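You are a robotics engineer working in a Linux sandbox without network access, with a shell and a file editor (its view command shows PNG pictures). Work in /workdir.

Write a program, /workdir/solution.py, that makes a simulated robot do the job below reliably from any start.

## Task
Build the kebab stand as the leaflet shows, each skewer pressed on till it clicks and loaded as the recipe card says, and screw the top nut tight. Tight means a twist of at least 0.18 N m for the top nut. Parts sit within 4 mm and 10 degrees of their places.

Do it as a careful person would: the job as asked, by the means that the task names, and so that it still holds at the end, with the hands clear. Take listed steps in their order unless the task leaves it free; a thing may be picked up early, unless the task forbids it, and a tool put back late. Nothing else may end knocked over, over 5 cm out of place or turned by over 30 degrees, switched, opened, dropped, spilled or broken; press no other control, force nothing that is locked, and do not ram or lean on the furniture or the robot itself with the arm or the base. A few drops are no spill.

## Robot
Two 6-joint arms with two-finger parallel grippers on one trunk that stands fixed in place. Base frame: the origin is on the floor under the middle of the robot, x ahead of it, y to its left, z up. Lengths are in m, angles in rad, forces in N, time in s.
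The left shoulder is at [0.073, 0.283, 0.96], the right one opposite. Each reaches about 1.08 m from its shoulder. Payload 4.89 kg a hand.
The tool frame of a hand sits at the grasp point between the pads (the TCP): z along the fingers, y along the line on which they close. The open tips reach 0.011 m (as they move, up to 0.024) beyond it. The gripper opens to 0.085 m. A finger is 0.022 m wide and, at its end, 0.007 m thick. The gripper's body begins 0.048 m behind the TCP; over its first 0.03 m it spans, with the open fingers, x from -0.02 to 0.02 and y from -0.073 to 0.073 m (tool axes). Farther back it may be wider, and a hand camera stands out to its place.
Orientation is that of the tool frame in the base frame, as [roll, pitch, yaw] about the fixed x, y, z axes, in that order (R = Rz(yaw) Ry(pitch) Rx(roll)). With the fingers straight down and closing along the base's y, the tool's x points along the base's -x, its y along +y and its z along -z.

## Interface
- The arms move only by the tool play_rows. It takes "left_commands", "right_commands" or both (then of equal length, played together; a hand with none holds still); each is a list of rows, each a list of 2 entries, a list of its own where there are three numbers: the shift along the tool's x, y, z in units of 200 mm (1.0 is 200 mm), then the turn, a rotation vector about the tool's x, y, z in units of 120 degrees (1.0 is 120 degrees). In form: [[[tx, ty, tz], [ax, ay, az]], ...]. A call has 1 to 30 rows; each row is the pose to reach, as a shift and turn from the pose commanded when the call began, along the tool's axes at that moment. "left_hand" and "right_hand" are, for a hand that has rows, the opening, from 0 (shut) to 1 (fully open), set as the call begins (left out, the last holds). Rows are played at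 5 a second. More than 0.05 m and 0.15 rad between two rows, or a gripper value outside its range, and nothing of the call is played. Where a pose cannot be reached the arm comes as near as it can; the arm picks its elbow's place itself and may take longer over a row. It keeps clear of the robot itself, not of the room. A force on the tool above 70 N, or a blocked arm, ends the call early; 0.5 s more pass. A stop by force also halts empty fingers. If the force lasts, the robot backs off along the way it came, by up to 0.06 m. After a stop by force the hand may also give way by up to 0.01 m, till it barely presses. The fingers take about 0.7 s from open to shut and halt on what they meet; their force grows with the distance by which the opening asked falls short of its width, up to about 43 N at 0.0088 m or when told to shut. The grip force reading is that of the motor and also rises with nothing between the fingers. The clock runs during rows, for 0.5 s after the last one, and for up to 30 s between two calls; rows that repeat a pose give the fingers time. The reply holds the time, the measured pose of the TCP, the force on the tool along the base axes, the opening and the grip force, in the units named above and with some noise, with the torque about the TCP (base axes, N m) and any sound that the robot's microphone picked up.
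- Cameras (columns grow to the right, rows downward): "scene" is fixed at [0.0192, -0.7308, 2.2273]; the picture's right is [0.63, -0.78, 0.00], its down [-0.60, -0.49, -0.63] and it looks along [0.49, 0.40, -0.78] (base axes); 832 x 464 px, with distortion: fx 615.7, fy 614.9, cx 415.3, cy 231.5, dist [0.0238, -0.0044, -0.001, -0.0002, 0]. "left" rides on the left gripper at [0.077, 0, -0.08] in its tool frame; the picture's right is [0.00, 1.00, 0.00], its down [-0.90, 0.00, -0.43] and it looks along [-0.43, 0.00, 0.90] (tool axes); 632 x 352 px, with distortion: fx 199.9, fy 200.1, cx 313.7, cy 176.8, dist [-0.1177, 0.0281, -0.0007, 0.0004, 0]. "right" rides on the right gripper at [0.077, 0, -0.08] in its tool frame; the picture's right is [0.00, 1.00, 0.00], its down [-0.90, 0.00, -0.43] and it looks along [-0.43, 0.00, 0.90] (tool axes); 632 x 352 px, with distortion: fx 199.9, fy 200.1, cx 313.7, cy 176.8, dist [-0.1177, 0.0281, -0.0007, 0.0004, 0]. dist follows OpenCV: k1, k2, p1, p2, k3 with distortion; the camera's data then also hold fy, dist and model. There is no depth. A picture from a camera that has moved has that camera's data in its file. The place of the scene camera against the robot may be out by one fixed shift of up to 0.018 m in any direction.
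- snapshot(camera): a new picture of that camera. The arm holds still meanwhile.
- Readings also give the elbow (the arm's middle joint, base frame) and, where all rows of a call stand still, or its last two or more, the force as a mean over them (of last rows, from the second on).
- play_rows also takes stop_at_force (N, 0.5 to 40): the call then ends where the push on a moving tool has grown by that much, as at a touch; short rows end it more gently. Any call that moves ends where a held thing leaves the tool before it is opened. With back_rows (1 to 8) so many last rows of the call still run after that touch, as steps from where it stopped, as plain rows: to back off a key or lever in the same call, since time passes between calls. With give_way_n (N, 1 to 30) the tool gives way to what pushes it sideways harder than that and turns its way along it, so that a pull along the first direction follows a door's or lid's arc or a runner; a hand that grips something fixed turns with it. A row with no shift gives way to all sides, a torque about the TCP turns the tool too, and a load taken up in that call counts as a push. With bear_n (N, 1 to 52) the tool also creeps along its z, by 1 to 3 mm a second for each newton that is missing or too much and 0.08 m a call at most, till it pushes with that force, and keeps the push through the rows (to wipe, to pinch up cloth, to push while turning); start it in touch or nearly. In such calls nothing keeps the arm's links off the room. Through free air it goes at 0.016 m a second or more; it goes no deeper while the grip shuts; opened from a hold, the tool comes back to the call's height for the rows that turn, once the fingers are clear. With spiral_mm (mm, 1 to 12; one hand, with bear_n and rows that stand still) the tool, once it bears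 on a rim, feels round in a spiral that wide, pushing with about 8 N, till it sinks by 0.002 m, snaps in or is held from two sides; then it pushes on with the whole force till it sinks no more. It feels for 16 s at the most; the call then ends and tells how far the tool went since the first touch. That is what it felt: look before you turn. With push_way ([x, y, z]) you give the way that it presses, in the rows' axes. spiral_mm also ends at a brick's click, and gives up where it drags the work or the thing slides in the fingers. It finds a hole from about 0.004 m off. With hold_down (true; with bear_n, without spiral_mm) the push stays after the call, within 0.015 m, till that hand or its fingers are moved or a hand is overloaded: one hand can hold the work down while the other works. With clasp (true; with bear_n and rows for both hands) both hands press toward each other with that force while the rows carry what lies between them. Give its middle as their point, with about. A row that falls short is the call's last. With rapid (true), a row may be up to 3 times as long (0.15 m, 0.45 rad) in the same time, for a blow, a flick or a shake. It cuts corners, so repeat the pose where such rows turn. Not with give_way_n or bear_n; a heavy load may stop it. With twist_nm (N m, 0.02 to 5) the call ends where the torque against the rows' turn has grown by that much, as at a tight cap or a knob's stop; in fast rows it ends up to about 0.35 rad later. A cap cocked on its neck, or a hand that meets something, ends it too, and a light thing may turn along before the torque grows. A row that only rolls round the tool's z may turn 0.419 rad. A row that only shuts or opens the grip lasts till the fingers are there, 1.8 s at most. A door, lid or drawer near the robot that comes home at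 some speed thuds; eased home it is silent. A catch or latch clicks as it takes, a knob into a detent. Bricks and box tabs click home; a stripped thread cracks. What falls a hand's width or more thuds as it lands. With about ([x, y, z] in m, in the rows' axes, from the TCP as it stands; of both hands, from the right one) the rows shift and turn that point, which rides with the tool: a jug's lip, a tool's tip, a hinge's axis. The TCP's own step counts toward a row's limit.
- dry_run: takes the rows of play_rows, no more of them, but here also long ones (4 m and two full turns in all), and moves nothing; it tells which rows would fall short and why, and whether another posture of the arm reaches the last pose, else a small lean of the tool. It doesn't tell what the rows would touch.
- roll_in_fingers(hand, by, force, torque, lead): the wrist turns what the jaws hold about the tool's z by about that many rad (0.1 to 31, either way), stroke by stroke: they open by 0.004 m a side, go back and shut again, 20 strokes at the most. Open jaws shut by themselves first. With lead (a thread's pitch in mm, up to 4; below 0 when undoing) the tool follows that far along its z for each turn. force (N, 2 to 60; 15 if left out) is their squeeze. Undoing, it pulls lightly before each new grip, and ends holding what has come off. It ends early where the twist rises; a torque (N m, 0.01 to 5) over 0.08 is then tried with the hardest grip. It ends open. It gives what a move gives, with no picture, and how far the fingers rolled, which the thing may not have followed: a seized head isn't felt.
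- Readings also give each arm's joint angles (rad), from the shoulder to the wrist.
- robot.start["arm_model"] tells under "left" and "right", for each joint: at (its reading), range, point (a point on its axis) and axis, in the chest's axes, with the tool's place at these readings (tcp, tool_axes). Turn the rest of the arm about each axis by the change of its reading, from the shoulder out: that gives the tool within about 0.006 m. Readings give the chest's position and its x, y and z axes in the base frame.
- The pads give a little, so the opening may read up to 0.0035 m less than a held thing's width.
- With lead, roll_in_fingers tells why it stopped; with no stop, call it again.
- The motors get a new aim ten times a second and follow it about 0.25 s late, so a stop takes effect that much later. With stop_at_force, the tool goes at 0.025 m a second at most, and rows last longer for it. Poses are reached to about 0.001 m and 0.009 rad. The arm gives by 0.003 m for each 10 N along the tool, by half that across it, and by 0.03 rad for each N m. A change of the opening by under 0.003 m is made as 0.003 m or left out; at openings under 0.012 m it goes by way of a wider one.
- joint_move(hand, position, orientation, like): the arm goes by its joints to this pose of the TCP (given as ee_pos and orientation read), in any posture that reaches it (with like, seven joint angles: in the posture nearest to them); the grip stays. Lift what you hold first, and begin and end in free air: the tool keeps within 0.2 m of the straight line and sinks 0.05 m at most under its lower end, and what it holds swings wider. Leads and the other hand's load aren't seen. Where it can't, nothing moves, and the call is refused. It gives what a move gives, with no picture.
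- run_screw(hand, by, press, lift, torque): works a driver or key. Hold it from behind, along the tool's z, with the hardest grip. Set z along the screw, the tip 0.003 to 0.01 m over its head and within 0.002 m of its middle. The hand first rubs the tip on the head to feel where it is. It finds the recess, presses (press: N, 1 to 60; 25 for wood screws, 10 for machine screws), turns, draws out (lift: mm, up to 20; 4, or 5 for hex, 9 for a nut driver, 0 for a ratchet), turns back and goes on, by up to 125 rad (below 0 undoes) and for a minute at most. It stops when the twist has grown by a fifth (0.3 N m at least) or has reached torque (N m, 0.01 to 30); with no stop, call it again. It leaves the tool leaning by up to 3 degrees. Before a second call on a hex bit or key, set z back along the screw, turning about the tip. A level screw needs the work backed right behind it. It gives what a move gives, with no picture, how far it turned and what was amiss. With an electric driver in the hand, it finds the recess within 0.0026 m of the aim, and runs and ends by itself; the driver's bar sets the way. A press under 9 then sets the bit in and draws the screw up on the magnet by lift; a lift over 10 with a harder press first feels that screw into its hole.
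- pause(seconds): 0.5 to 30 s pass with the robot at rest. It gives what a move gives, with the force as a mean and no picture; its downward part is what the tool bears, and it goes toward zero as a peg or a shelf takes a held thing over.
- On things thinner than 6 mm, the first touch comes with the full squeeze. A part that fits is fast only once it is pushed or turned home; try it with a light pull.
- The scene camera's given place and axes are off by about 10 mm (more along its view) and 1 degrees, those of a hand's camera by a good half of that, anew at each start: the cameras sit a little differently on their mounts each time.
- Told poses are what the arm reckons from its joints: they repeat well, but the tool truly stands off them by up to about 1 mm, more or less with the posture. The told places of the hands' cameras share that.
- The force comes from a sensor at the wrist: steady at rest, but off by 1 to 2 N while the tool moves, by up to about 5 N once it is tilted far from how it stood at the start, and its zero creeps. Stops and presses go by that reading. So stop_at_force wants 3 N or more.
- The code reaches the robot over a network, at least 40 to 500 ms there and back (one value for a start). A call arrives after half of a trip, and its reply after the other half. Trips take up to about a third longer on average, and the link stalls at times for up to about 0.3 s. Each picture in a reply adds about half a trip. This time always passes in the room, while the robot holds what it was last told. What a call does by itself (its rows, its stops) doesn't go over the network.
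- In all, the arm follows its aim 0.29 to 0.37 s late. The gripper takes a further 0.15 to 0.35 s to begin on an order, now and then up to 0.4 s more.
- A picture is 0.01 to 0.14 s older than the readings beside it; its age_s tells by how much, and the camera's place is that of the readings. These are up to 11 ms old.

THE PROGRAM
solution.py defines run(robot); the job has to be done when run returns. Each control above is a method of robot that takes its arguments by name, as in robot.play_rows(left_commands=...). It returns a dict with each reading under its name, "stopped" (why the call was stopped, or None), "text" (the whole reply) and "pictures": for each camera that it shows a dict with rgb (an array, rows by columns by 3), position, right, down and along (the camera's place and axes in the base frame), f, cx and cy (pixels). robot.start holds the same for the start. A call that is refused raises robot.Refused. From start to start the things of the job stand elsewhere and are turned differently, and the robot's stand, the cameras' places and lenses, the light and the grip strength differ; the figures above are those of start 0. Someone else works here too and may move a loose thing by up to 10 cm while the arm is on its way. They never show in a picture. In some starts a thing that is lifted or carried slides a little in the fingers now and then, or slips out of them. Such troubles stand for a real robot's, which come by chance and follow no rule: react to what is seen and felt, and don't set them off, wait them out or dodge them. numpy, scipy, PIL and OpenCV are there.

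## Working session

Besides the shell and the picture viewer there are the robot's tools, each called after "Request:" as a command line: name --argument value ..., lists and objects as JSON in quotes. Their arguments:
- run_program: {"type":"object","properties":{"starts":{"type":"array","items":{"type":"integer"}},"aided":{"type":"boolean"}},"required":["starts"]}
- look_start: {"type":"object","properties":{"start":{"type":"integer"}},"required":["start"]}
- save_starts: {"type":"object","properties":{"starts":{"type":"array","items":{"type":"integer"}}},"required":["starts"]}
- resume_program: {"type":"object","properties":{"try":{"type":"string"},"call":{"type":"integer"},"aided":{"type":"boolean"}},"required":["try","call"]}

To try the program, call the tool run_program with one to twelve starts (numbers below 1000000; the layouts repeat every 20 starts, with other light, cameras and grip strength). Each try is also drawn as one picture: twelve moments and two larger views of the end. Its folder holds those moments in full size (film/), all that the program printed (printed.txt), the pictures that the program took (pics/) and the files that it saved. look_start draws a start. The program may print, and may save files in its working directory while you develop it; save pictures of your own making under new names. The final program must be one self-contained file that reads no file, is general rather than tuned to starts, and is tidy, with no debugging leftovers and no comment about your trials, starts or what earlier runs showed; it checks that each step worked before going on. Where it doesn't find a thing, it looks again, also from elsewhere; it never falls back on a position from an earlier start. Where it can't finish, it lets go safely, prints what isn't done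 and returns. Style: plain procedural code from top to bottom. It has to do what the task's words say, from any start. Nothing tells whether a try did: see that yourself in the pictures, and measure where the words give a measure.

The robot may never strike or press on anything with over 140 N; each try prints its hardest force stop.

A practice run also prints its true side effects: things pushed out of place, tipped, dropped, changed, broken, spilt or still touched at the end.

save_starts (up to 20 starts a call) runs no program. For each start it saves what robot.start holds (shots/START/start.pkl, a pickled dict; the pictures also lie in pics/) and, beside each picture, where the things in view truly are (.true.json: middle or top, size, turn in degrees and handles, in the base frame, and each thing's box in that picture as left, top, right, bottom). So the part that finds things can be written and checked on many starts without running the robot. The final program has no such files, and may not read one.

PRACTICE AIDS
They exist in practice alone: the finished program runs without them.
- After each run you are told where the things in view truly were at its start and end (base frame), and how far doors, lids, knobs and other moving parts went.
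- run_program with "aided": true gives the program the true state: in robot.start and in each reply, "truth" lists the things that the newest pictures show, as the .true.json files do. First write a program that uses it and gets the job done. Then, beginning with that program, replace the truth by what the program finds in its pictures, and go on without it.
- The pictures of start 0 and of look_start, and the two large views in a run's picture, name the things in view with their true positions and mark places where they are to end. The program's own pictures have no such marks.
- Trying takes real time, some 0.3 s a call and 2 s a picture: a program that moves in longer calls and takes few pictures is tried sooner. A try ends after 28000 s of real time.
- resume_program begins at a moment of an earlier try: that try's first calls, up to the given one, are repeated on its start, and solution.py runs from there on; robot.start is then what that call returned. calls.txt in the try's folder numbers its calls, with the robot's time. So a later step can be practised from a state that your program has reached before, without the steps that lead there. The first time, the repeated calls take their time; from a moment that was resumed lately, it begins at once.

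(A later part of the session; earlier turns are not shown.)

```bash
cd /workdir && cat src/f_steps.py
```

```text
# ---------------------------------------------------------------- taking and putting down

def held_pose(hand):
    return job.tool[hand] @ job.grasp


def carrying_pose(place, height, yaw, tilt):
    """The hand pose that brings the underside of the held thing to this place and height."""
    pose = np.array([0, 0, 0, yaw, tilt], float)
    pose[:3] = np.append(place, height) - (tool_frames(pose) @ job.grasp)[:3, 3]
    return pose


def bring_to(hand, place, height):
    """Shift the hand till the underside of the held thing is at this place and height."""
    for _ in range(3):
        miss = np.append(place, height) - held_pose(hand)[:3, 3]
        if np.linalg.norm(miss * [1, 1, 0.3]) < 0.0004:
            break
        shift(hand, miss)


def note_slide(hand, depth):
    """Note that the held thing hangs this much lower in the fingers."""
    job.grasp = np.linalg.inv(job.tool[hand]) @ frame(-depth * UP) @ held_pose(hand)


def close_on(hand, kind):
    set_opening(hand, GRIP[kind][3])
    wait(hand)
    if not grips(hand, kind):
        raise Trouble(f"the fingers have not got the {kind}")


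def grip(thing, hand, planned, hover=HOVER):
    """Look at a thing from close over it, and shut the fingers on it."""
    kind, turns = thing.kind, TURNS.get(thing.kind, (0.0,))
    travel(hand, planned + [0, 0, hover, 0, 0])
    set_opening(hand, GRIP[kind][2] + PLAY)
    pose, share = measure(kind, thing.pose, [look(hand)], 0.008, turns, obstacles(thing))
    if share < 0.4:
        thing.placed = False
        raise Trouble(f"the {kind} is no longer where it was")
    aim = planned + [*(pose - thing.pose)[:3, 3], wrap(yaw_of(pose) - yaw_of(thing.pose)), 0]
    move(hand, aim + [0, 0, hover - 0.005, 0, 0])
    if lower(hand, job.pose[hand][2] - aim[2], 0.004):
        raise Trouble(f"the fingers met something on their way to the {kind}")
    if np.linalg.norm(aim[:3] - job.pose[hand][:3]) > 0.0008:
        shift(hand, aim[:3] - job.pose[hand][:3])
    close_on(hand, kind)
    thing.pose = measure(kind, pose, [look(hand)], 0.004, turns, obstacles(thing))[0]
    job.grasp = np.linalg.inv(job.tool[hand]) @ thing.pose


def take(thing, plan):
    """Grip a thing and lift it."""
    hand = plan.hand
    grip(thing, hand, plan.grip)
    job.held, thing.plan = thing, plan
    job.way_back = SimpleNamespace(hand=hand, yaw=job.pose[hand][3], tilt=plan.tilt,
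                                   goal=SimpleNamespace(place=thing.pose[:2, 3], seat=thing.pose[2, 3]))
    shift(hand, (0.04 if thing.kind == "skewer" else HOVER) * UP)
    if thing.kind == "skewer":
        slides = np.outer(np.arange(-0.003, 0.043, 0.001), -UP)
        seen = search_pose(outline("skewer"), held_pose(hand), [look(hand)], obstacles(), slides)
        slide = held_pose(hand)[2, 3] - seen[2, 3]
        if slide > 0.009:
            lower(hand, 0.046 - slide, 0.0015, force=3)
            let_go(hand, thing.pose)
            raise Trouble("the skewer has slid down in the fingers")


def let_go(hand, pose):
    """Open the fingers a little, and note where the held thing comes to rest."""
    thing, job.held = job.held, None
    thing.pose = pose
    set_opening(hand, GRIP[thing.kind][2] + PLAY)


def put_down(plan):
    """Set the held thing on a free spot."""
    hand, goal = plan.hand, plan.goal
    travel(hand, carrying_pose(goal.place, goal.seat + 0.04, plan.yaw, plan.tilt))
    bring_to(hand, goal.place, goal.seat + 0.04)
    if not lower(hand, 0.026, 0.004):
        lower(hand, 0.022, 0.0015, force=3)
    pose, height = held_pose(hand), SIZE[job.held.kind][1]
    let_go(hand, frame([*apply(pose, [0, 0, height / 2])[:2], goal.seat], yaw_of(pose)))
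    rise_to(hand, max(job.pose[hand][2], goal.seat + height) + HOVER)


def fetch(kind, peg=None):
    """Take a thing of this kind in a grip in which it can go on the stand, if need be by way of a free spot."""
    for _ in range(4):
        if not loose(kind):
            raise Trouble(f"no {kind} is to be seen")
        plan, thing = plan_step(loose(kind), stand_goal(kind, peg))
        take(thing, plan)
        if plan.goal.on_stand:
            return thing
        put_down(plan)
    raise Trouble(f"no grip brings the {kind} to the stand")


def clear_behind_stand():
    """Bring out the pieces that the loaded skewers would keep the hands from."""
    pegs = [stand_goal("skewer", peg).place for peg in range(3)]
    loaded = np.concatenate([row_of_balls((*place, TABLE), (*place, COLLAR_TOP), 0.024) for place in pegs])
    for thing in [thing for kind in FOODS for thing in loose(kind)]:
        balls = np.concatenate([obstacles(thing), loaded])
        if any(np.sum(pick_options(hand, thing, tilt, balls)[1] < 1.5) > 1 for tilt in TILTS for hand in SIDE):
            continue
        plan = next(filter(None, (plan_carry(thing, spot) for spot in free_spots(thing)[:10])), None)
        if plan:
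            take(thing, plan)
            put_down(plan)


# ---------------------------------------------------------------- standing fallen things up

def turn_up(thing):
    """Take a fallen thing, turn it upright or half way there, and set it on a free spot."""
    plan = plan_righting(thing)
    hand = plan.hand
    set_opening(hand, GRIP[thing.kind][2] + PLAY)
    travel(hand, plan.grip + [0, 0, HOVER, 0, 0])
    if lower(hand, job.pose[hand][2] - plan.grip[2], 0.002, force=3):
        shift(hand, 0.001 * UP)
    if job.pose[hand][2] > plan.grip[2] + 0.006:
        raise Trouble(f"the fingers met something on their way to the fallen {thing.kind}")
    close_on(hand, thing.kind)
    job.held, job.way_back, job.grasp = thing, plan, np.linalg.inv(job.tool[hand]) @ thing.pose
    shift(hand, HOVER * UP)
    put_down(plan)


def stand_up(thing, views):
    """Add views of a thing from all round to these, and turn it till it is seen to stand as it should."""
    for _ in range(4):
        near = look_round(thing)
        if not seen_standing(thing, near):
            area = np.repeat(middle_of(thing)[:2], 2) + [-0.1, 0.1, -0.1, 0.1]
            thing.pose = find_fallen(thing, area, near + views)
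        if seen_standing(thing, near):
            return
        turn_up(thing)
        views = []
    raise Trouble(f"the {thing.kind} does not stay upright")


def recover(views):
    """See in the views of a survey that all things are there; find those that have fallen, and stand them up."""
    if lacking("holder"):
        raise Trouble("the holder is not to be seen")
    for kind in ("skewer", *FOODS, "cup", "nut"):
        for thing in loose(kind):
            if kind in FOODS and not seen_standing(thing, views) or kind == "nut" and kind in job.dropped:
                job.things = [other for other in job.things if other is not thing]
        while lacking(kind):
            thing = new_thing(kind, None)
            thing.pose = find_fallen(thing, WORK_AREA, views)
            job.things.append(thing)
            stand_up(thing, views)
        job.dropped.discard(kind)


# ---------------------------------------------------------------- putting things on the stand

FEELERS = np.concatenate([[(0, 0, 0), (0.005, 0, 0), (0, 0, 0)],        # the second one surely meets the rim
                          0.0015 * heading(np.radians([0, 180, 90, 270])),
                          0.0026 * heading(np.radians([45, 225, 135, 315]))])[:, :2]


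def check_stand(view):
    """Measure the stand anew in this view; its turn only if the view shows its handle."""
    blockers = [balls_of(thing.kind, held_pose(view.hand) if thing is job.held else thing.pose)
                for thing in job.things if thing is not job.stand]
    blockers = np.concatenate(blockers)
    handle_shown = len(visible_edges(outline("stand")[-32:], job.stand.pose, view, blockers)[0]) > 20
    turns = TURNS["stand"] if handle_shown else (0.0,)
    pose, share = measure("stand", job.stand.pose, [view], 0.006, turns, blockers)
    if share < 0.4 or not handle_shown and np.linalg.norm((pose - job.stand.pose)[:2, 3]) > 0.003:
        raise Trouble("the stand is no longer where it was")
    move_stand(pose)


def bring_over_rod(thing):
    """Carry the held thing to its rod or peg, and tell its goal as measured from there."""
    plan, hand = thing.plan, thing.plan.hand
    travel(hand, carrying_pose(plan.goal.place, plan.goal.hover, plan.yaw, plan.tilt))
    check_stand(look(hand))
    goal = stand_goal(thing.kind, plan.goal.peg)
    if thing.kind == "holder":
        turn = wrap(goal.yaw - yaw_of(held_pose(hand)), 2 * np.pi / 3)
        move(hand, carrying_pose(goal.place, goal.hover, job.pose[hand][3] + turn, plan.tilt))
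    return goal


def feel_for_hole(thing, goal):
    """Lower the held thing on to its rod or peg, feeling round for the hole. Tells whether it came to rest."""
    hand, rim, height = thing.plan.hand, goal.entry, goal.hover
    for offset in FEELERS:
        bring_to(hand, goal.place + offset, height)
        touched = lower(hand, height - rim + 0.014, 0.0015)
        height = held_pose(hand)[2, 3]
        if height < rim - (0.003 if thing.kind == "nut" else 0.006):
            note_slide(hand, rim - goal.entry)
            return touched
        rim, height = max(rim, height), height + 0.014
        shift(hand, 0.014 * UP)
    raise Trouble(f"the {thing.kind} does not go on")


def thread(thing):
    """Bring the held thing on to its rod or peg, and note it as placed. Tells whether it will go no lower."""
    goal, job.clicked = bring_over_rod(thing), False
    try:
        touched = feel_for_hole(thing, goal)
    except Trouble:
        if job.held:
            raise
        touched = True          # it fell right over its rod; whether it has found its place is checked afterwards
    job.held, thing.placed, thing.peg = None, True, goal.peg
    thing.pose = frame([*goal.place, goal.seat], yaw_of(held_pose(thing.plan.hand)))
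    return touched


def leave_on_stand(thing):
    """Open the fingers, and rise over the thing and its rod."""
    set_opening(thing.plan.hand, GRIP[thing.kind][2] + PLAY)
    rise_to(thing.plan.hand, max(thing.plan.goal.entry, thing.pose[2, 3] + SIZE[thing.kind][1]) + 0.036)


def fit_skewer(peg):
    if not stack(peg):
        skewer = fetch("skewer", peg)
        thread(skewer)
        leave_on_stand(skewer)
    press_home(stack(peg)[0])


def press_home(skewer):
    """Press on the skewer's point with the end of a finger till it clicks."""
    hand, pose = skewer.plan.hand, np.array([0, 0, 0, skewer.plan.yaw, skewer.plan.tilt])
    point, finger_end = apply(skewer.pose, [0, 0, SIZE["skewer"][1] + 0.008]), [0, 0.0035, finger_reach(0.0)]
    pose[:3] = point - apply(tool_frames(pose), finger_end)
    set_opening(hand, 0.0)
    travel(hand, pose)
    shift(hand, point - apply(job.tool[hand], finger_end))
    if not lower(hand, 0.016, 0.0015) or apply(job.tool[hand], finger_end)[2] < point[2] - 0.011:
        skewer.placed = False
        raise Trouble("the skewer does not stand on its peg")
    for force in (15, 25, 35, 45, 52):
        if not job.clicked:
            play(hand, np.array([job.tool[hand]] * 6), bear_n=force, push_way=downward(hand))
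    rise_to(hand, job.pose[hand][2] + 0.02)
    if not job.clicked:
        raise Trouble("the skewer has not clicked")
    set_opening(hand, 0.04)


def fit_food(kind, peg, layer):
    if len(stack(peg)) <= layer:
        piece = fetch(kind, peg)
        if not thread(piece):
            lower(piece.plan.hand, held_pose(piece.plan.hand)[2, 3] - piece.plan.release, 0.005)
        leave_on_stand(piece)
        make_sure_of(piece)


def fit_on_post(kind):
    """Slide the holder or the cup down the post till it is felt to sit."""
    if len(stack(None)) <= POST_PARTS.index(kind):
        part = fetch(kind)
        hand, seat = part.plan.hand, part.plan.goal.seat
        thread(part)
        for _ in range(4):
            if held_pose(hand)[2, 3] > seat + 0.012 and grips(hand, kind):
                lower(hand, held_pose(hand)[2, 3] - seat - 0.008, 0.003, force=8)
        felt = grips(hand, kind) and lower(hand, 0.016, 0.0015) and grips(hand, kind)
        if felt and held_pose(hand)[2, 3] > seat + 0.012:
            job.held, part.placed = part, False
            raise Trouble(f"the {kind} does not go all the way down")
        leave_on_stand(part)
        if not felt:
            make_sure_of(part)


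def make_sure_of(thing):
    """See that a thing has come to rest in its place on the stand, if need be from all round."""
    if not shows(look(thing.plan.hand), thing.kind, thing.pose, obstacles(thing)):
        thing.placed = False
        views = steep_views(survey(), thing.pose[:3, 3])
        if not any(shows(view, thing.kind, thing.pose, obstacles()) for view in views):
            raise Trouble(f"the {thing.kind} is not in its place")
        thing.placed = True
        job.things.append(thing)


def turned_poses(pose, axis, angles):
    """A hand pose turned about the upright line through this point."""
    poses = np.tile(pose, (len(angles), 1))
    poses[:, :3] = axis + Rotation.from_rotvec(np.outer(angles, UP)).apply(pose[:3] - axis)
    poses[:, 3] += angles
    return poses


def turn_about_nut(hand, angle, row, pitch=0.0, **options):
    """Turn the hand about the nut's axis, in rows of about this angle. Tells whether a twist has stopped it."""
    angles = np.linspace(0, angle, min(2 + int(abs(angle) / row), 30))[1:]
    helix = np.array([frame(share * pitch / (2 * np.pi) * UP, share) for share in np.append(angles, angle)])
    return play(hand, held_pose(hand) @ helix @ np.linalg.inv(job.grasp), **options)


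def screw_tight(nut):
    """Run the gripped nut down its thread stroke by stroke, then press down on it and pull it tight."""
    hand, width, step = nut.plan.hand, GRIP["nut"][2], STROKE / 4
    home = job.pose[hand][3]
    poses = turned_poses(job.pose[hand], held_pose(hand)[:3, 3], step * np.arange(-9, 10))
    free = clearance(hand, poses, width + PLAY, obstacles(nut)) > 0.002
    first = home - step * max(np.argmin(np.append(free[8::-1], False)), 4)
    last = min(home + step * np.argmin(np.append(free[10:], False)), first + 10 * step)
    snug, turned = False, 0.0
    while turned < 20 * np.pi:
        start, pressing = job.pose[hand][3], snug
        if pressing:
            press = dict(bear_n=12, push_way=downward(hand))
            play(hand, np.array([job.tool[hand]] * 6), **press)
            if turn_about_nut(hand, max(first - start, -0.45), 0.016, twist_nm=0.28, **press):
                return
        snug = not pressing and turn_about_nut(hand, first - start, 0.1, THREAD_PITCH, twist_nm=0.1)
        stroke = job.pose[hand][3] - start
        turned -= stroke
        nut.pose = nut.pose @ frame(stroke * THREAD_PITCH / (2 * np.pi) * UP, stroke)
        set_opening(hand, width + PLAY)
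        turn_about_nut(hand, STROKE * ((last - job.pose[hand][3] + 0.1) // STROKE), 0.12)
        if pressing:
            bring_to(hand, nut.pose[:2, 3], nut.pose[2, 3])
        close_on(hand, "nut")
    raise Trouble("the nut turns without getting tight")


def fit_nut():
    nut = stack(None)[-1]
    if nut.kind == "nut":
        yaw = nut.plan.yaw + wrap(yaw_of(nut.pose) + STROKE / 2 - nut.plan.yaw, STROKE)
        grip(nut, nut.plan.hand, grip_poses("nut", [nut.pose[:3, 3]], [yaw], nut.plan.tilt)[0, 0], hover=0.03)
    else:
        nut = fetch("nut")
        thread(nut)
        nut.pose = held_pose(nut.plan.hand)
        close_on(nut.plan.hand, "nut")
    screw_tight(nut)
    leave_on_stand(nut)


# ---------------------------------------------------------------- the job

def back_off():
    """Lift the hand clear; what it still holds goes back to where it came from."""
    hand = job.hand
    if job.held:
        if np.linalg.norm((held_pose(hand) - job.stand.pose)[:2, 3]) < SIZE["stand"][0]:
            rise_to(hand, job.pose[hand][2] + stand_goal(job.held.kind).hover - held_pose(hand)[2, 3])
        put_down(job.way_back)
    elif job.pose[hand][2] < 0.96:
        set_opening(hand, min(job.width[hand] + PLAY, 0.085))
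        rise_to(hand, 0.96)


def persist(step, *arguments):
    """Do a step; after a trouble, back off, look over the table again and try once more."""
    for attempt in range(ATTEMPTS):
        try:
            if attempt:
                back_off()
                if step is not survey:
                    recover(survey())
            return step(*arguments)
        except Trouble as trouble:
            print(f"Trouble: {trouble}.")
            last_trouble = trouble
    raise last_trouble


def prepare(robot):
    chest = np.array(robot.start["chest position"])
    job.robot, job.hand, job.held, job.clicked = robot, "left", None, False
    job.shoulder = {hand: chest + robot.start["arm_model"][hand]["point"][0] for hand in SIDE}
    job.tool, job.pose, job.width = {}, {}, {}
    job.mount, job.casts = {hand: np.zeros(6) for hand in SIDE}, {hand: [] for hand in SIDE}
    job.calibrated, job.surveys, job.card_looks = set(), 0, 0
    job.recipe, job.first_views, job.dropped = [], None, set()
    job.board, job.signs = frame([0, 0, TABLE]), ground_grid(CELL, TABLE)[-1]
    job.stand, job.things = new_thing("stand", frame([0, 0, TABLE])), []
    job.stand.placed = True
    note(robot.start)


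def withdraw():
    """Let go of whatever is still held, and take the hand out of the way."""
    for _ in range(3):
        try:
            back_off()
            return travel(job.hand, PARKED[job.hand])
        except Trouble as trouble:
            print(f"Trouble: {trouble}.")


def run(robot):
    prepare(robot)
    try:
        persist(travel, "right", PARKED["right"])
        persist(survey)
        persist(learn_recipe)
        persist(clear_behind_stand)
        for peg in range(3):
            persist(fit_skewer, peg)
        for layer, peg in itertools.product((1, 2, 3, 4), range(3)):
            persist(fit_food, job.recipe[peg][layer - 1], peg, layer)
        persist(fit_on_post, "holder")
        persist(fit_on_post, "cup")
        persist(fit_nut)
    except Trouble as trouble:
        count = sum(thing.placed and thing is not job.stand for thing in job.things)
        print(f"Not done: {trouble}. {count} of the 18 things are on the stand, and the nut is not tight.")
    withdraw()
```

```bash
cd /workdir && cat src/b_vision.py
```

```text
# ---------------------------------------------------------------- pictures

def make_view(hand, picture, tool, width):
    """A picture with its camera, balanced on the table's colour, and a mask of what the fingers leave free."""
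    axes = Rotation.from_matrix(np.column_stack([picture["right"], picture["down"], picture["along"]]))
    view = SimpleNamespace(
        hand=hand, tool=tool, axes=axes.as_matrix(), position=np.array(picture["position"]),
        focal=np.array([picture["f"], picture["fy"]]), centre=np.array([picture["cx"], picture["cy"]]),
        dist=picture["dist"], rgb=picture["rgb"].astype(np.float32))
    mask = np.ones(view.rgb.shape[:2], np.uint8)
    mask[-40:] = 0
    pad = width / 2
    sections = [(0.013, pad - 0.001, pad + 0.010, finger_reach(width) + 0.002),     # half width, y from, y to, z
                (0.014, pad - 0.001, pad + 0.018, -0.015), (0.021, 0.0, pad + 0.036, -0.05)]
    for side, pair in itertools.product((1, -1), zip(sections, sections[1:])):
        corners = [(x, side * y, z) for half, inner, outer, z in pair for x in (-half, half) for y in (inner, outer)]
        pixels = project(view, apply(tool, corners))
        cv2.fillConvexPoly(mask, cv2.convexHull(pixels.astype(np.int32)), 0)
    view.mask = cv2.erode(mask, np.ones((7, 7)), borderValue=0)

    pixels = project(view, ground_grid(0.01, TABLE))
    colours = sample(view.rgb, pixels)[sample(view.mask, pixels) > 0] + 1
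    redness = np.log(colours[:, 0] / colours[:, 2])
    bluish = (redness > -0.8) & (redness < -0.05)
    if bluish.sum() < 10:
        raise Trouble(f"the {hand} camera does not see the table")
    table = np.median(colours[bluish & (redness < np.percentile(redness[bluish], 15) + 0.15)], 0)
    job.casts[hand].append(table / table[2])
    balanced = view.rgb * (TABLE_COLOUR / np.median(job.casts[hand], 0) / table[2]).astype(np.float32)
    view.rgb = np.where(view.rgb > 250, balanced.max(-1, keepdims=True), balanced)      # overexposure takes no tint
    return view


def camera(view, mount=None):
    """Place and axes of a view's camera, corrected for how it sits on its mount."""
    mount = job.mount[view.hand] if mount is None else mount
    return view.position + view.axes @ mount[:3], view.axes @ Rotation.from_rotvec(mount[3:]).as_matrix()


def project(view, points, mount=None):
    position, axes = camera(view, mount)
    local = (np.asarray(points) - position) @ axes
    flat = local[..., :2] / np.maximum(local[..., 2:], 1e-6)
    flat /= np.maximum(np.linalg.norm(flat, axis=-1, keepdims=True) / 2.4, 1)
    x, y = flat[..., 0], flat[..., 1]
    k1, k2, p1, p2, k3 = view.dist
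    r2 = x * x + y * y
    radial = 1 + r2 * (k1 + r2 * (k2 + r2 * k3))
    bent = np.stack([x * radial + 2 * p1 * x * y + p2 * (r2 + 2 * x * x),
                     y * radial + p1 * (r2 + 2 * y * y) + 2 * p2 * x * y], -1)
    return bent * view.focal + view.centre


def sample(image, pixels):
    grid = pixels.reshape(len(pixels), -1, 2).astype(np.float32)
    values = cv2.remap(image, grid, None, cv2.INTER_LINEAR)
    return values.reshape(pixels.shape[:-1] + image.shape[2:])


def ground_grid(step, height, area=WORK_AREA):
    xs, ys = np.arange(area[0], area[1], step), np.arange(area[2], area[3], step)
    return np.stack(np.broadcast_arrays(xs[:, None], ys[None, :], height), -1)


def in_hues(hsv, first, last, least_saturation):
    return ((hsv[..., 0] - first) % 360 < last - first) & (hsv[..., 1] > least_saturation)


def colour_classes(rgb):
    hsv = cv2.cvtColor(rgb, cv2.COLOR_RGB2HSV)
    saturation, value = hsv[..., 1], hsv[..., 2]
    return {
        "table": in_hues(hsv, 200, 230, 0.27) & (value > 0.22) | in_hues(hsv, 185, 230, 0.14) & (value > 0.7),
        "corn": in_hues(hsv, 38, 61, 0.25) & (value > 0.3),
        "onion": in_hues(hsv, 265, 340, 0.08) & (value > 0.15),
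        "courgette": in_hues(hsv, 59, 160, 0.16),
        "tomato": in_hues(hsv, -15, 14, 0.33) & (value > 0.36),
        "cup": in_hues(hsv, 0, 30, 0.5) & (value < 0.5),
        "rack": in_hues(hsv, 20, 38, 0.24) & (saturation < 0.56),
        "handle": in_hues(hsv, 170, 198, 0.52),
        "grey": (saturation < 0.27) & (value > 0.3),
        "dark": (value < 0.3) & (rgb[..., 2] > 0.9 * rgb[..., 0]),
    }


# ---------------------------------------------------------------- finding things roughly

CELL = 0.002


def colour_maps(views, height, area=WORK_AREA):
    """For each colour class, a map of the level at this height: the share of the views that show it there."""
    grid = ground_grid(CELL, height, area)
    maps, total = {}, np.zeros(grid.shape[:2])
    for view in views:
        pixels = project(view, grid)
        offset = camera(view)[0] - grid
        distance = np.linalg.norm(offset, axis=-1)
        weight = sample(view.mask, pixels) * (offset[..., 2] / distance) ** 3
        total += weight
        for name, shown in colour_classes(sample(view.rgb, pixels)).items():
            maps[name] = maps.get(name, 0) + weight * shown
    maps = {name: (summed / np.maximum(total, 0.02)).astype(np.float32) for name, summed in maps.items()}
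    return dict(maps, grid=grid, seen=total > 0.02)


def mean_under(image, stencil, reach):
    """The mean of a map under a stencil, given as a test on x and y, for each place of the stencil."""
    steps = np.arange(-round(reach / CELL), round(reach / CELL) + 1) * CELL
    kernel = stencil(steps[:, None], steps[None, :]).astype(np.float32)
    return cv2.filter2D(image, -1, kernel / kernel.sum(), borderType=cv2.BORDER_CONSTANT)


def ring_mean(image, inner, outer):
    return mean_under(image, lambda x, y: (np.hypot(x, y) >= inner) & (np.hypot(x, y) <= outer), outer)


def bar_mean(image, yaws, start, end, half_width):
    def bars(x, y):
        along = np.array([x * np.cos(yaw) + y * np.sin(yaw) for yaw in yaws])
        across = np.array([y * np.cos(yaw) - x * np.sin(yaw) for yaw in yaws])
        return ((along >= start) & (along <= end) & (abs(across) <= half_width)).any(0)

    return mean_under(image, bars, end + half_width)


def likeness(kind, maps):
    """How much each place of the maps looks like a thing of this kind, and the thing's yaw there."""
    if kind == "stand":
        yaws = np.radians(np.arange(0, 360, 6))
        pan = ring_mean(1 - maps["table"], 0.06, 0.09) * (0.5 + ring_mean(maps["table"], 0.095, 0.11)) / 1.5
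        scores = [pan * bar_mean(maps["handle"], [yaw], 0.112, 0.148, 0.01) for yaw in yaws]
    elif kind == "board":
        yaws = np.radians(np.arange(0, 180, 3))
        covered = sum(maps[name] for name in FOODS + ("grey",)).clip(0, 1) * maps["seen"]
        scores = [2.3 * bar_mean(covered, [yaw], -0.15, 0.15, 0.13)
                  - 1.3 * bar_mean(1 - maps["table"], [yaw], -0.175, 0.175, 0.155) for yaw in yaws]
    elif kind == "rack":
        yaws = np.radians(np.arange(0, 180, 4))
        scores = [bar_mean(maps["rack"], [yaw], -0.075, 0.075, 0.025) for yaw in yaws]
    elif kind == "holder":
        yaws, arms, covered = np.radians(np.arange(0, 120, 5)), np.radians([0, 120, 240]), 1 - maps["table"]
        scores = [bar_mean(maps["grey"] + 0.5 * covered, yaw + arms, 0, 0.058, 0.004)
                  - bar_mean(0.5 * maps["grey"] + 1.5 * covered, yaw + arms + np.pi, 0.025, 0.06, 0.012)
                  for yaw in yaws]
    else:
        yaws, radius = [0.0], SIZE[kind][0]
        colour = maps[{"nut": "dark", "skewer": "grey"}.get(kind, kind)]
        scores = [ring_mean(colour, {"corn": 0.016}.get(kind, 0.005), radius)
                  - 1.5 * ring_mean(colour, radius + 0.012, radius + 0.02)]
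    return np.max(scores, 0), np.asarray(yaws)[np.argmax(scores, 0)]


def candidates(kind, maps, count, allowed=True):
    """The likeliest places of things of a kind, best first, as (score, x and y, yaw)."""
    score, yaw = likeness(kind, maps)
    score = np.nan_to_num(score) * allowed
    found = []
    for _ in range(count):
        cell = np.unravel_index(score.argmax(), score.shape)
        place = maps["grid"][cell][:2]
        found.append((score[cell], place, yaw[cell]))
        score[np.linalg.norm(maps["grid"][..., :2] - place, axis=-1) < 0.035] = 0
    return found


def food_candidates(maps, most, allowed):
    """Kinds and places of the pieces of food, so many of a kind at most; of two kinds in one place the likelier."""
    scored = [(score, kind, place) for kind in FOODS for score, place, _ in candidates(kind, maps, 6, allowed)]
    found = []
    for score, kind, place in sorted(scored, key=lambda candidate: -candidate[0]):
        apart = all(np.linalg.norm(place - other) > 0.025 for _, other in found)
        if score > 0.33 and apart and sum(other == kind for other, _ in found) < most:
            found.append((kind, place))
    return found


def board_distance(points):
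    """How far points lie outside the cutting board; below zero on it."""
    local = (points[..., :2] - job.board[:2, 3]) @ job.board[:2, :2]
    return (abs(local) - BOARD_HALF).max(-1)


def floor_under(points):
    """The height of the table, the board or the pan under these points."""
    in_pan = np.linalg.norm(points[..., :2] - job.stand.pose[:2, 3], axis=-1) < SIZE["stand"][0]
    return np.where(in_pan, PAN_FLOOR, np.where(board_distance(points) < 0.003, BOARD, TABLE))


def find_table(maps, things=()):
    """Note the table's front and side edges, and the line where the signs stand on it."""
    grid = maps["grid"]
    blue = ndimage.binary_opening(maps["table"] > 0.5, np.ones((5, 3))) | (board_distance(grid) < 0.005)
    labels = ndimage.label(blue)[0]
    blue = labels == 1 + np.bincount(labels.ravel())[1:].argmax()
    columns = np.flatnonzero(blue.sum(0) > 0.12 / CELL)
    job.table = (np.median(grid[blue.argmax(0)[columns], 0, 0]), grid[0, columns[0], 1], grid[0, columns[-1], 1])
    free = (maps["table"] > 0.35) | (board_distance(grid) < 0.01) | (table_margin(grid) < 0.01)
    for thing in things:
        free |= np.linalg.norm(grid[..., :2] - thing.pose[:2, 3], axis=-1) < SIZE[thing.kind][0] + 0.004
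    labels = ndimage.label(ndimage.binary_opening(~free, np.ones((15, 15))))[0]
    signs = np.isin(labels, labels[-1]) & (labels > 0)
    signs[-1] = True
    job.signs = grid[signs.argmax(0), np.arange(grid.shape[1])]


def table_margin(points):
    """How far points lie within the table's front and side edges."""
    front, right, left = job.table
    return np.minimum(points[..., 0] - front, np.minimum(points[..., 1] - right, left - points[..., 1]))


def sign_margin(points):
    """How far points lie in front of the signs."""
    return np.interp(points[..., 1], job.signs[:, 1], job.signs[:, 0]) - points[..., 0]


def on_table(points):
    return (table_margin(points) > -0.005) & (sign_margin(points) > 0)


# ---------------------------------------------------------------- calibrating a hand's camera

def find_hole(view, guess, reach):
    """Where the view shows the dark hole of a piece of food, on the level of this guess at it; or None."""
    step, edge = 0.0005, 24
    grid = ground_grid(step, guess[2], np.repeat(guess[:2], 2) + (reach + edge * step) * np.array([-1, 1, -1, 1]))
    pixels = project(view, grid)
    offset = camera(view)[0] - guess
    if offset[2] < 0.62 * np.linalg.norm(offset):
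        return None
    light = sample(view.rgb, pixels).max(-1) + 0.01
    middle = ndimage.gaussian_filter(light, 5)
    darkness = 1 - middle / ndimage.gaussian_filter(light, 9)
    around = np.min([np.roll(middle, shift, (0, 1)) for shift in np.round(18 * heading(np.arange(8) * np.pi / 4))
                     [:, :2].astype(int)], 0)
    likely = (darkness == ndimage.maximum_filter(darkness, 5)) * (around - middle)
    likely *= ndimage.minimum_filter(sample(view.mask, pixels), 2 * edge - 8)
    likely = np.pad(likely[edge:-edge, edge:-edge], edge)
    row, column = np.unravel_index(likely.argmax(), likely.shape)
    if likely.max() < 0.04:
        return None
    shift = [peak_offset(*darkness[row - 1:row + 2, column]), peak_offset(*darkness[row, column - 1:column + 2]), 0]
    return grid[row, column] + step * np.array(shift)


def peak_offset(before, peak, after):
    return np.clip(0.5 * (after - before) / np.maximum(2 * peak - before - after, 1e-9), -0.5, 0.5)


def hole_errors(views, tops, reach):
    """A function that tells by how many pixels the holes near these points miss given places, for a mount."""
    sights = []
    for view in views:
        holes = {index: find_hole(view, top, reach) for index, top in enumerate(tops)}
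        seen = [index for index, hole in holes.items() if hole is not None]
        if seen:
            sights.append((view, seen, project(view, [holes[index] for index in seen])))

    def errors(points, mount=None):
        misses = [(project(view, points[seen], mount) - pixels).ravel() for view, seen, pixels in sights]
        return np.concatenate([np.zeros(0)] + misses)

    return errors


def calibrate(hand, views):
    """Find how the camera sits on its mount, from the holes in the food as seen from many sides."""
    maps = colour_maps(views, 0.76)
    foods = [(*place, SIZE[kind][1] - HOLE_SHADE) for kind, place in food_candidates(maps, 3, maps["grid"][..., 0] < 1.05)]
    heights = np.reshape(foods, (-1, 3))[:, 2]
    tops = np.reshape(foods, (-1, 3)) + (TABLE + BOARD) / 2 * UP
    unknowns = np.concatenate([job.mount[hand], tops.ravel()])
    for reach, level_weight in ((0.022, 0), (0.01, 0), (0.004, 600)):
        misses = hole_errors(views, unknowns[6:].reshape(-1, 3), reach)
        if len(misses(tops)) < 40:
            raise Trouble(f"the {hand} camera sees too little of the food to be calibrated")

        def errors(values):
            points = values[6:].reshape(-1, 3)
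            bases = points[:, 2] - heights
            return np.concatenate([misses(points, values[:6]), 5 * values[:6], 5 * (points - tops).ravel(),
                                   level_weight * (bases - nearest_level(bases))])

        unknowns = least_squares(errors, unknowns, loss="cauchy", f_scale=60 * reach, x_scale=0.001, max_nfev=40).x
        job.mount[hand] = unknowns[:6]
    if np.median(abs(misses(unknowns[6:].reshape(-1, 3)))) > 0.3:
        raise Trouble(f"the pictures of the {hand} camera do not agree with each other")


def food_pose(kind, place, views):
    """The pose of a piece of food near this place, from its hole. It lies flat, or leans on the board's edge."""
    radius, height = SIZE[kind]
    guess = np.array([*place, (BOARD if board_distance(place) < 0 else TABLE) + height - HOLE_SHADE])
    top = guess
    for reach in (0.012, 0.004):
        misses = hole_errors(views, [top], reach)
        top = least_squares(lambda point: np.append(misses(point[None]), 30 * (point - guess)), top,
                            loss="cauchy", f_scale=60 * reach, x_scale=0.001).x
    base = top[2] + HOLE_SHADE - height
    if base < TABLE + 0.002 or board_distance(top) > radius + 0.015:
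        return frame([*top[:2], TABLE])
    if board_distance(top) < (0.006 if base > BOARD - 0.0007 else -0.004):
        return frame([*top[:2], BOARD])
    outward = [board_distance(top + 0.002 * step) - board_distance(top - 0.002 * step) for step in np.eye(3)[:2]]
    pose = frame(top, np.arctan2(outward[1], outward[0]))
    pose[:3, :3] = pose[:3, :3] @ Rotation.from_rotvec([0, USUAL_LEAN, 0]).as_matrix()
    return pose @ frame([0, 0, HOLE_SHADE - height])


def nearest_level(height):
    return np.where(height > (TABLE + BOARD) / 2, BOARD, TABLE)


# ---------------------------------------------------------------- measuring things by their edges

DARKER = (-0.4, -0.4, -0.2)
GREY_ON_BLUE = (1.4, 0.0, -0.83)
INSIDE = {  # weights of red, green and blue that make a thing stand out from what lies round it
    "corn": (0.5, 0.5, -1.0), "onion": (1.2, -1.4, 0.2), "courgette": (-0.2, 1.3, -1.1),
    "tomato": (1.0, -0.5, -0.5), "cup": (1.0, -0.3, -0.7), "handle": (-1.3, 1.0, 0.0),
    "nut": (0.2, -0.2, -0.8), "foot": (-0.62, 0.0, 1.0),
}
WALL = {  # radius of a round thing's outline, and the heights of its lower and upper edge
    "corn": (0.023, 0.0025, 0.0254), "onion": (0.0215, 0.0034, 0.0167), "courgette": (0.020, 0.001, 0.0187),
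    "tomato": (0.0185, 0.003, 0.0198), "cup": (0.027, 0.0055, 0.0207),
}


def circle(radius, height, weights, count, depth=0.0, centre=(0, 0, 0)):
    """Edge points: place, outward normal, depth of the wall below, and two sets of colour weights."""
    normals = heading(np.arange(count) * 2 * np.pi / count)
    return edge_rows(np.add(centre, radius * normals + height * UP), normals, depth, weights)


def straight(start, end, weights, count, depth=0.0):
    """Edge points along a line that has the thing on its left."""
    normal = np.cross(np.subtract(end, start), UP)
    return edge_rows(np.linspace(start, end, count), normal / np.linalg.norm(normal), depth, weights)


def edge_rows(points, normals, depth, weights):
    rows = np.zeros((len(points), 13))
    rows[:, :3], rows[:, 3:6], rows[:, 6], rows[:, 7:] = points, normals, depth, np.resize(weights, 6)
    return rows


def turned_copies(rows, count):
    copies = []
    for step in range(count):
        turn = frame(0, step * 2 * np.pi / count)
        copies.append(np.column_stack([apply(turn, rows[:, :3]), apply(turn, rows[:, 3:6]), rows[:, 6:]]))
    return np.concatenate(copies)


def outline(kind):
    """The edges by which a thing of this kind is measured."""
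    radius, height = SIZE[kind]
    if kind in WALL:
        rim, low, high = WALL[kind]
        parts = [circle(rim, high, INSIDE[kind], 32, depth=high - low), circle(0.0033, height - HOLE_SHADE, DARKER, 36)]
    elif kind == "skewer":
        parts = [circle(radius, FOOT_HEIGHT, (GREY_ON_BLUE, INSIDE["foot"]), 40)]
    elif kind == "nut":
        flat = straight((0.0153, -0.006, height), (0.0153, 0.006, height), INSIDE["nut"], 7, depth=0.012)
        parts = [turned_copies(flat, 6)]
    elif kind == "holder":
        arm = [circle(0.0091, 0.004, GREY_ON_BLUE, 16, centre=(PEG_RADIUS, 0, 0))[np.r_[0:6, 11:16]],
               straight((0.018, -0.005, 0.004), (0.041, -0.005, 0.004), GREY_ON_BLUE, 8),
               straight((0.041, 0.005, 0.004), (0.018, 0.005, 0.004), GREY_ON_BLUE, 8)]
        parts = [turned_copies(np.concatenate(arm), 3), circle(radius, height, GREY_ON_BLUE, 24),
                 circle(0.003, height, DARKER, 16)]
    elif kind == "board":
        corners = [(x * BOARD_HALF[0], y * BOARD_HALF[1], height) for x, y in ((1, 1), (-1, 1), (-1, -1), (1, -1))]
        parts = [straight(corners[side - 1], corners[side], GREY_ON_BLUE, 30, depth=height) for side in range(4)]
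    else:
        near, far, half, top = 0.109, 0.144, 0.0125, 0.0226
        parts = [circle(radius, 0.0191, GREY_ON_BLUE, 120)[4:-3],
                 straight((near, -half, top), (far, -half, top), INSIDE["handle"], 16, depth=0.0096),
                 straight((far, half, top), (near, half, top), INSIDE["handle"], 16, depth=0.0096)]
    return np.concatenate(parts)


def visible_edges(rows, pose, view, blockers):
    """Those edge points that the view shows: their rows, places, and normals in the picture."""
    points, normals = apply(pose, rows[:, :3]), rows[:, 3:6] @ pose[:3, :3].T
    eye = camera(view)[0]
    facing = np.sum((eye - points) * normals, 1) > 0
    points -= (facing * rows[:, 6])[:, None] * pose[:3, 2]
    pixels = project(view, points)
    tangents = project(view, points + 1e-4 * np.cross(pose[:3, 2], normals)) - pixels
    across = tangents[:, ::-1] * [1, -1] / np.maximum(np.linalg.norm(tangents, axis=1, keepdims=True), 1e-12)
    across *= np.sign(np.sum((project(view, points + 1e-4 * normals) - pixels) * across, 1))[:, None]
    distance = np.linalg.norm(points - eye, axis=1)
    along = (points - eye) / distance[:, None] @ (blockers[:, :3] - eye).T
    miss = np.sum((blockers[:, :3] - eye) ** 2, 1) - along ** 2
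    hidden = ((miss < (blockers[:, 3] + 0.002) ** 2) & (along > 0) & (along < distance[:, None] - 0.01)).any(1)
    shown = (sample(view.mask, pixels) > 0) & ~hidden
    return rows[shown], points[shown], across[shown]


def edge_strength(rows, view, pixels, across):
    """How sharply the colour turns into the thing's at these pixels, given as [edge point, trial, 2]."""
    step = 0.75 * across[:, None]
    change = sample(view.rgb, pixels - step) - sample(view.rgb, pixels + step)
    return np.einsum("ntc,nkc->ntk", change, rows[:, 7:].reshape(-1, 2, 3)).max(-1)


def search_pose(rows, pose, views, blockers, shifts, yaws=(0.0,)):
    """The best of the poses that differ from the given one by one of the shifts and one of the yaws."""
    best = (-np.inf, pose)
    for yaw in yaws:
        trial, score = pose @ frame(0, yaw), np.zeros(len(shifts))
        for view in views:
            shown, points, across = visible_edges(rows, trial, view, blockers)
            if len(shown):
                strength = edge_strength(shown, view, project(view, points[:, None] + shifts), across)
                score += np.tanh(strength / 0.06).sum(0)
        if score.max() > best[0]:
            best = (score.max(), frame(shifts[score.argmax()]) @ trial)
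    return best[1]


def fit_pose(rows, pose, views, blockers, freedoms):
    """Slide and turn a thing till its edges lie on those in the views.

    Each freedom is a shift and a turn about the thing's origin, in the base's axes. Returns the pose, the
    share of the visible edge that was found, and how many edge points that is.
    """
    freedoms, offsets, pose = np.array(freedoms, float), np.linspace(-3, 3, 13), pose.copy()
    for tolerance in (2.0, 1.5, 1.0, 0.7, 0.6, 0.6):
        misses, slopes, weights = [np.zeros(0)], [np.zeros((0, len(freedoms)))], [np.zeros(0)]
        for view in views:
            shown, points, across = visible_edges(rows, pose, view, blockers)
            if not len(shown):
                continue
            pixels = project(view, points)
            strength = edge_strength(shown, view, pixels[:, None] + offsets[:, None] * across[:, None], across)
            peak = 1 + (strength * np.exp(-(offsets / (2.5 * tolerance)) ** 2 / 2))[:, 1:-1].argmax(1)
            around = [strength[np.arange(len(peak)), peak + step] for step in (-1, 0, 1)]
            misses.append(offsets[peak] + 0.5 * peak_offset(*around))
            weights.append(np.clip(around[1] / 0.03 - 0.3, 0, 1))
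            motion = freedoms[:, :3] + np.cross(freedoms[:, 3:], (points - pose[:3, 3])[:, None])
            moved = project(view, points[:, None] + 1e-5 * motion) - pixels[:, None]
            slopes.append(np.einsum("nfc,nc->nf", moved, across) / 1e-5)
        misses, slopes, weights = map(np.concatenate, (misses, slopes, weights))
        robust = weights / (1 + (misses / tolerance) ** 2) ** 2
        damping = np.diag(np.where(freedoms[:, :3].any(1), 1e5, 10))
        step = np.linalg.solve(slopes.T * robust @ slopes + damping, slopes.T @ (robust * misses)) @ freedoms
        pose[:3, :3] = Rotation.from_rotvec(step[3:]).as_matrix() @ pose[:3, :3]
        pose[:3, 3] += step[:3]
    found = np.sum(weights * (abs(misses) < 1.2))
    return pose, found / max(len(misses), 1), found


def measure(kind, pose, views, reach, yaws=(0.0,), blockers=NO_BALLS):
    """The pose of a thing that stands near this one and at its height, and the share of its edge that was found."""
    rows = outline(kind)
    shifts = ground_grid(max(reach / 12, 0.0007), 0.0, reach * np.array([-1, 1.01, -1, 1.01])).reshape(-1, 3)
    pose = search_pose(rows, pose, views, blockers, shifts, yaws)
    freedoms = np.eye(6)[[0, 1, 5] if len(yaws) > 1 else [0, 1]]
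    pose, share, found = fit_pose(rows, pose, views, blockers, freedoms)
    return pose, min(share, 3 * found / len(rows))


def shows(view, kind, pose, blockers):
    """Whether the view shows a thing of this kind at this pose."""
    if kind not in FOODS:
        return measure(kind, pose, [view], 0.002, blockers=blockers)[1] > 0.5
    radius, height = SIZE[kind]
    top = visible_edges(circle(0.75 * radius, height, DARKER, 36), pose, view, blockers)[1]
    return len(top) > 8 and colour_classes(sample(view.rgb, project(view, top)[None]))[kind].mean() > 0.35


# ---------------------------------------------------------------- the recipe card

CARD_COLOURS = {"corn": (35, 85, 0.25), "onion": (265, 335, 0.15), "courgette": (90, 170, 0.16), "tomato": (-20, 20, 0.3)}


def read_recipe(view):
    """The foods for the LEFT, BACK and RIGHT skewer, from the bottom up, by the colours of the card's fields."""
    columns, rows = np.array([0.109, 0.0, -0.109]), np.array([0.038, 0.074, 0.110, 0.147])
    inside = [(y, z) for y in (-0.041, -0.02, 0.02, 0.041) for z in (-0.011, 0.011)]
    between = [(-0.054, 0.0), (0.054, 0.0)]
    spots = np.array([[[(column + y, row + z) for y, z in inside + between] for row in rows] for column in columns])
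    hsv = cv2.cvtColor(view.rgb, cv2.COLOR_RGB2HSV)
    colours = np.stack([in_hues(hsv, *CARD_COLOURS[kind]) & (view.mask > 0) for kind in FOODS], -1).astype(np.float32)
    feet = (job.signs[::2, None] * [1, 1, 0] + [(shift, 0, TABLE) for shift in np.arange(-0.02, 0.021, 0.005)])
    feet = feet[abs(feet[..., 1] - view.position[1]) < 0.3]
    best = (-np.inf, None)
    for yaw in np.radians(np.arange(-30, 31, 3)):
        on_card = spots @ [heading(yaw + np.pi / 2), 0.5 * heading(yaw) + 0.866 * UP]
        shown = sample(colours, project(view, feet[:, None, None, None] + on_card))
        shares = shown[..., :len(inside), :].mean(-2)
        score = (shares.max(-1) - 0.5 * shown[..., len(inside):, :].mean(-2).sum(-1)).mean((1, 2))
        if score.max() > best[0]:
            best = (score.max(), shares[score.argmax()])
    ranked = np.sort(best[1], -1)
    if (ranked[..., -1] - ranked[..., -2]).min() < 0.3:
        raise Trouble("the recipe card cannot be read")
    return [[FOODS[index] for index in column] for column in best[1].argmax(-1)]
```

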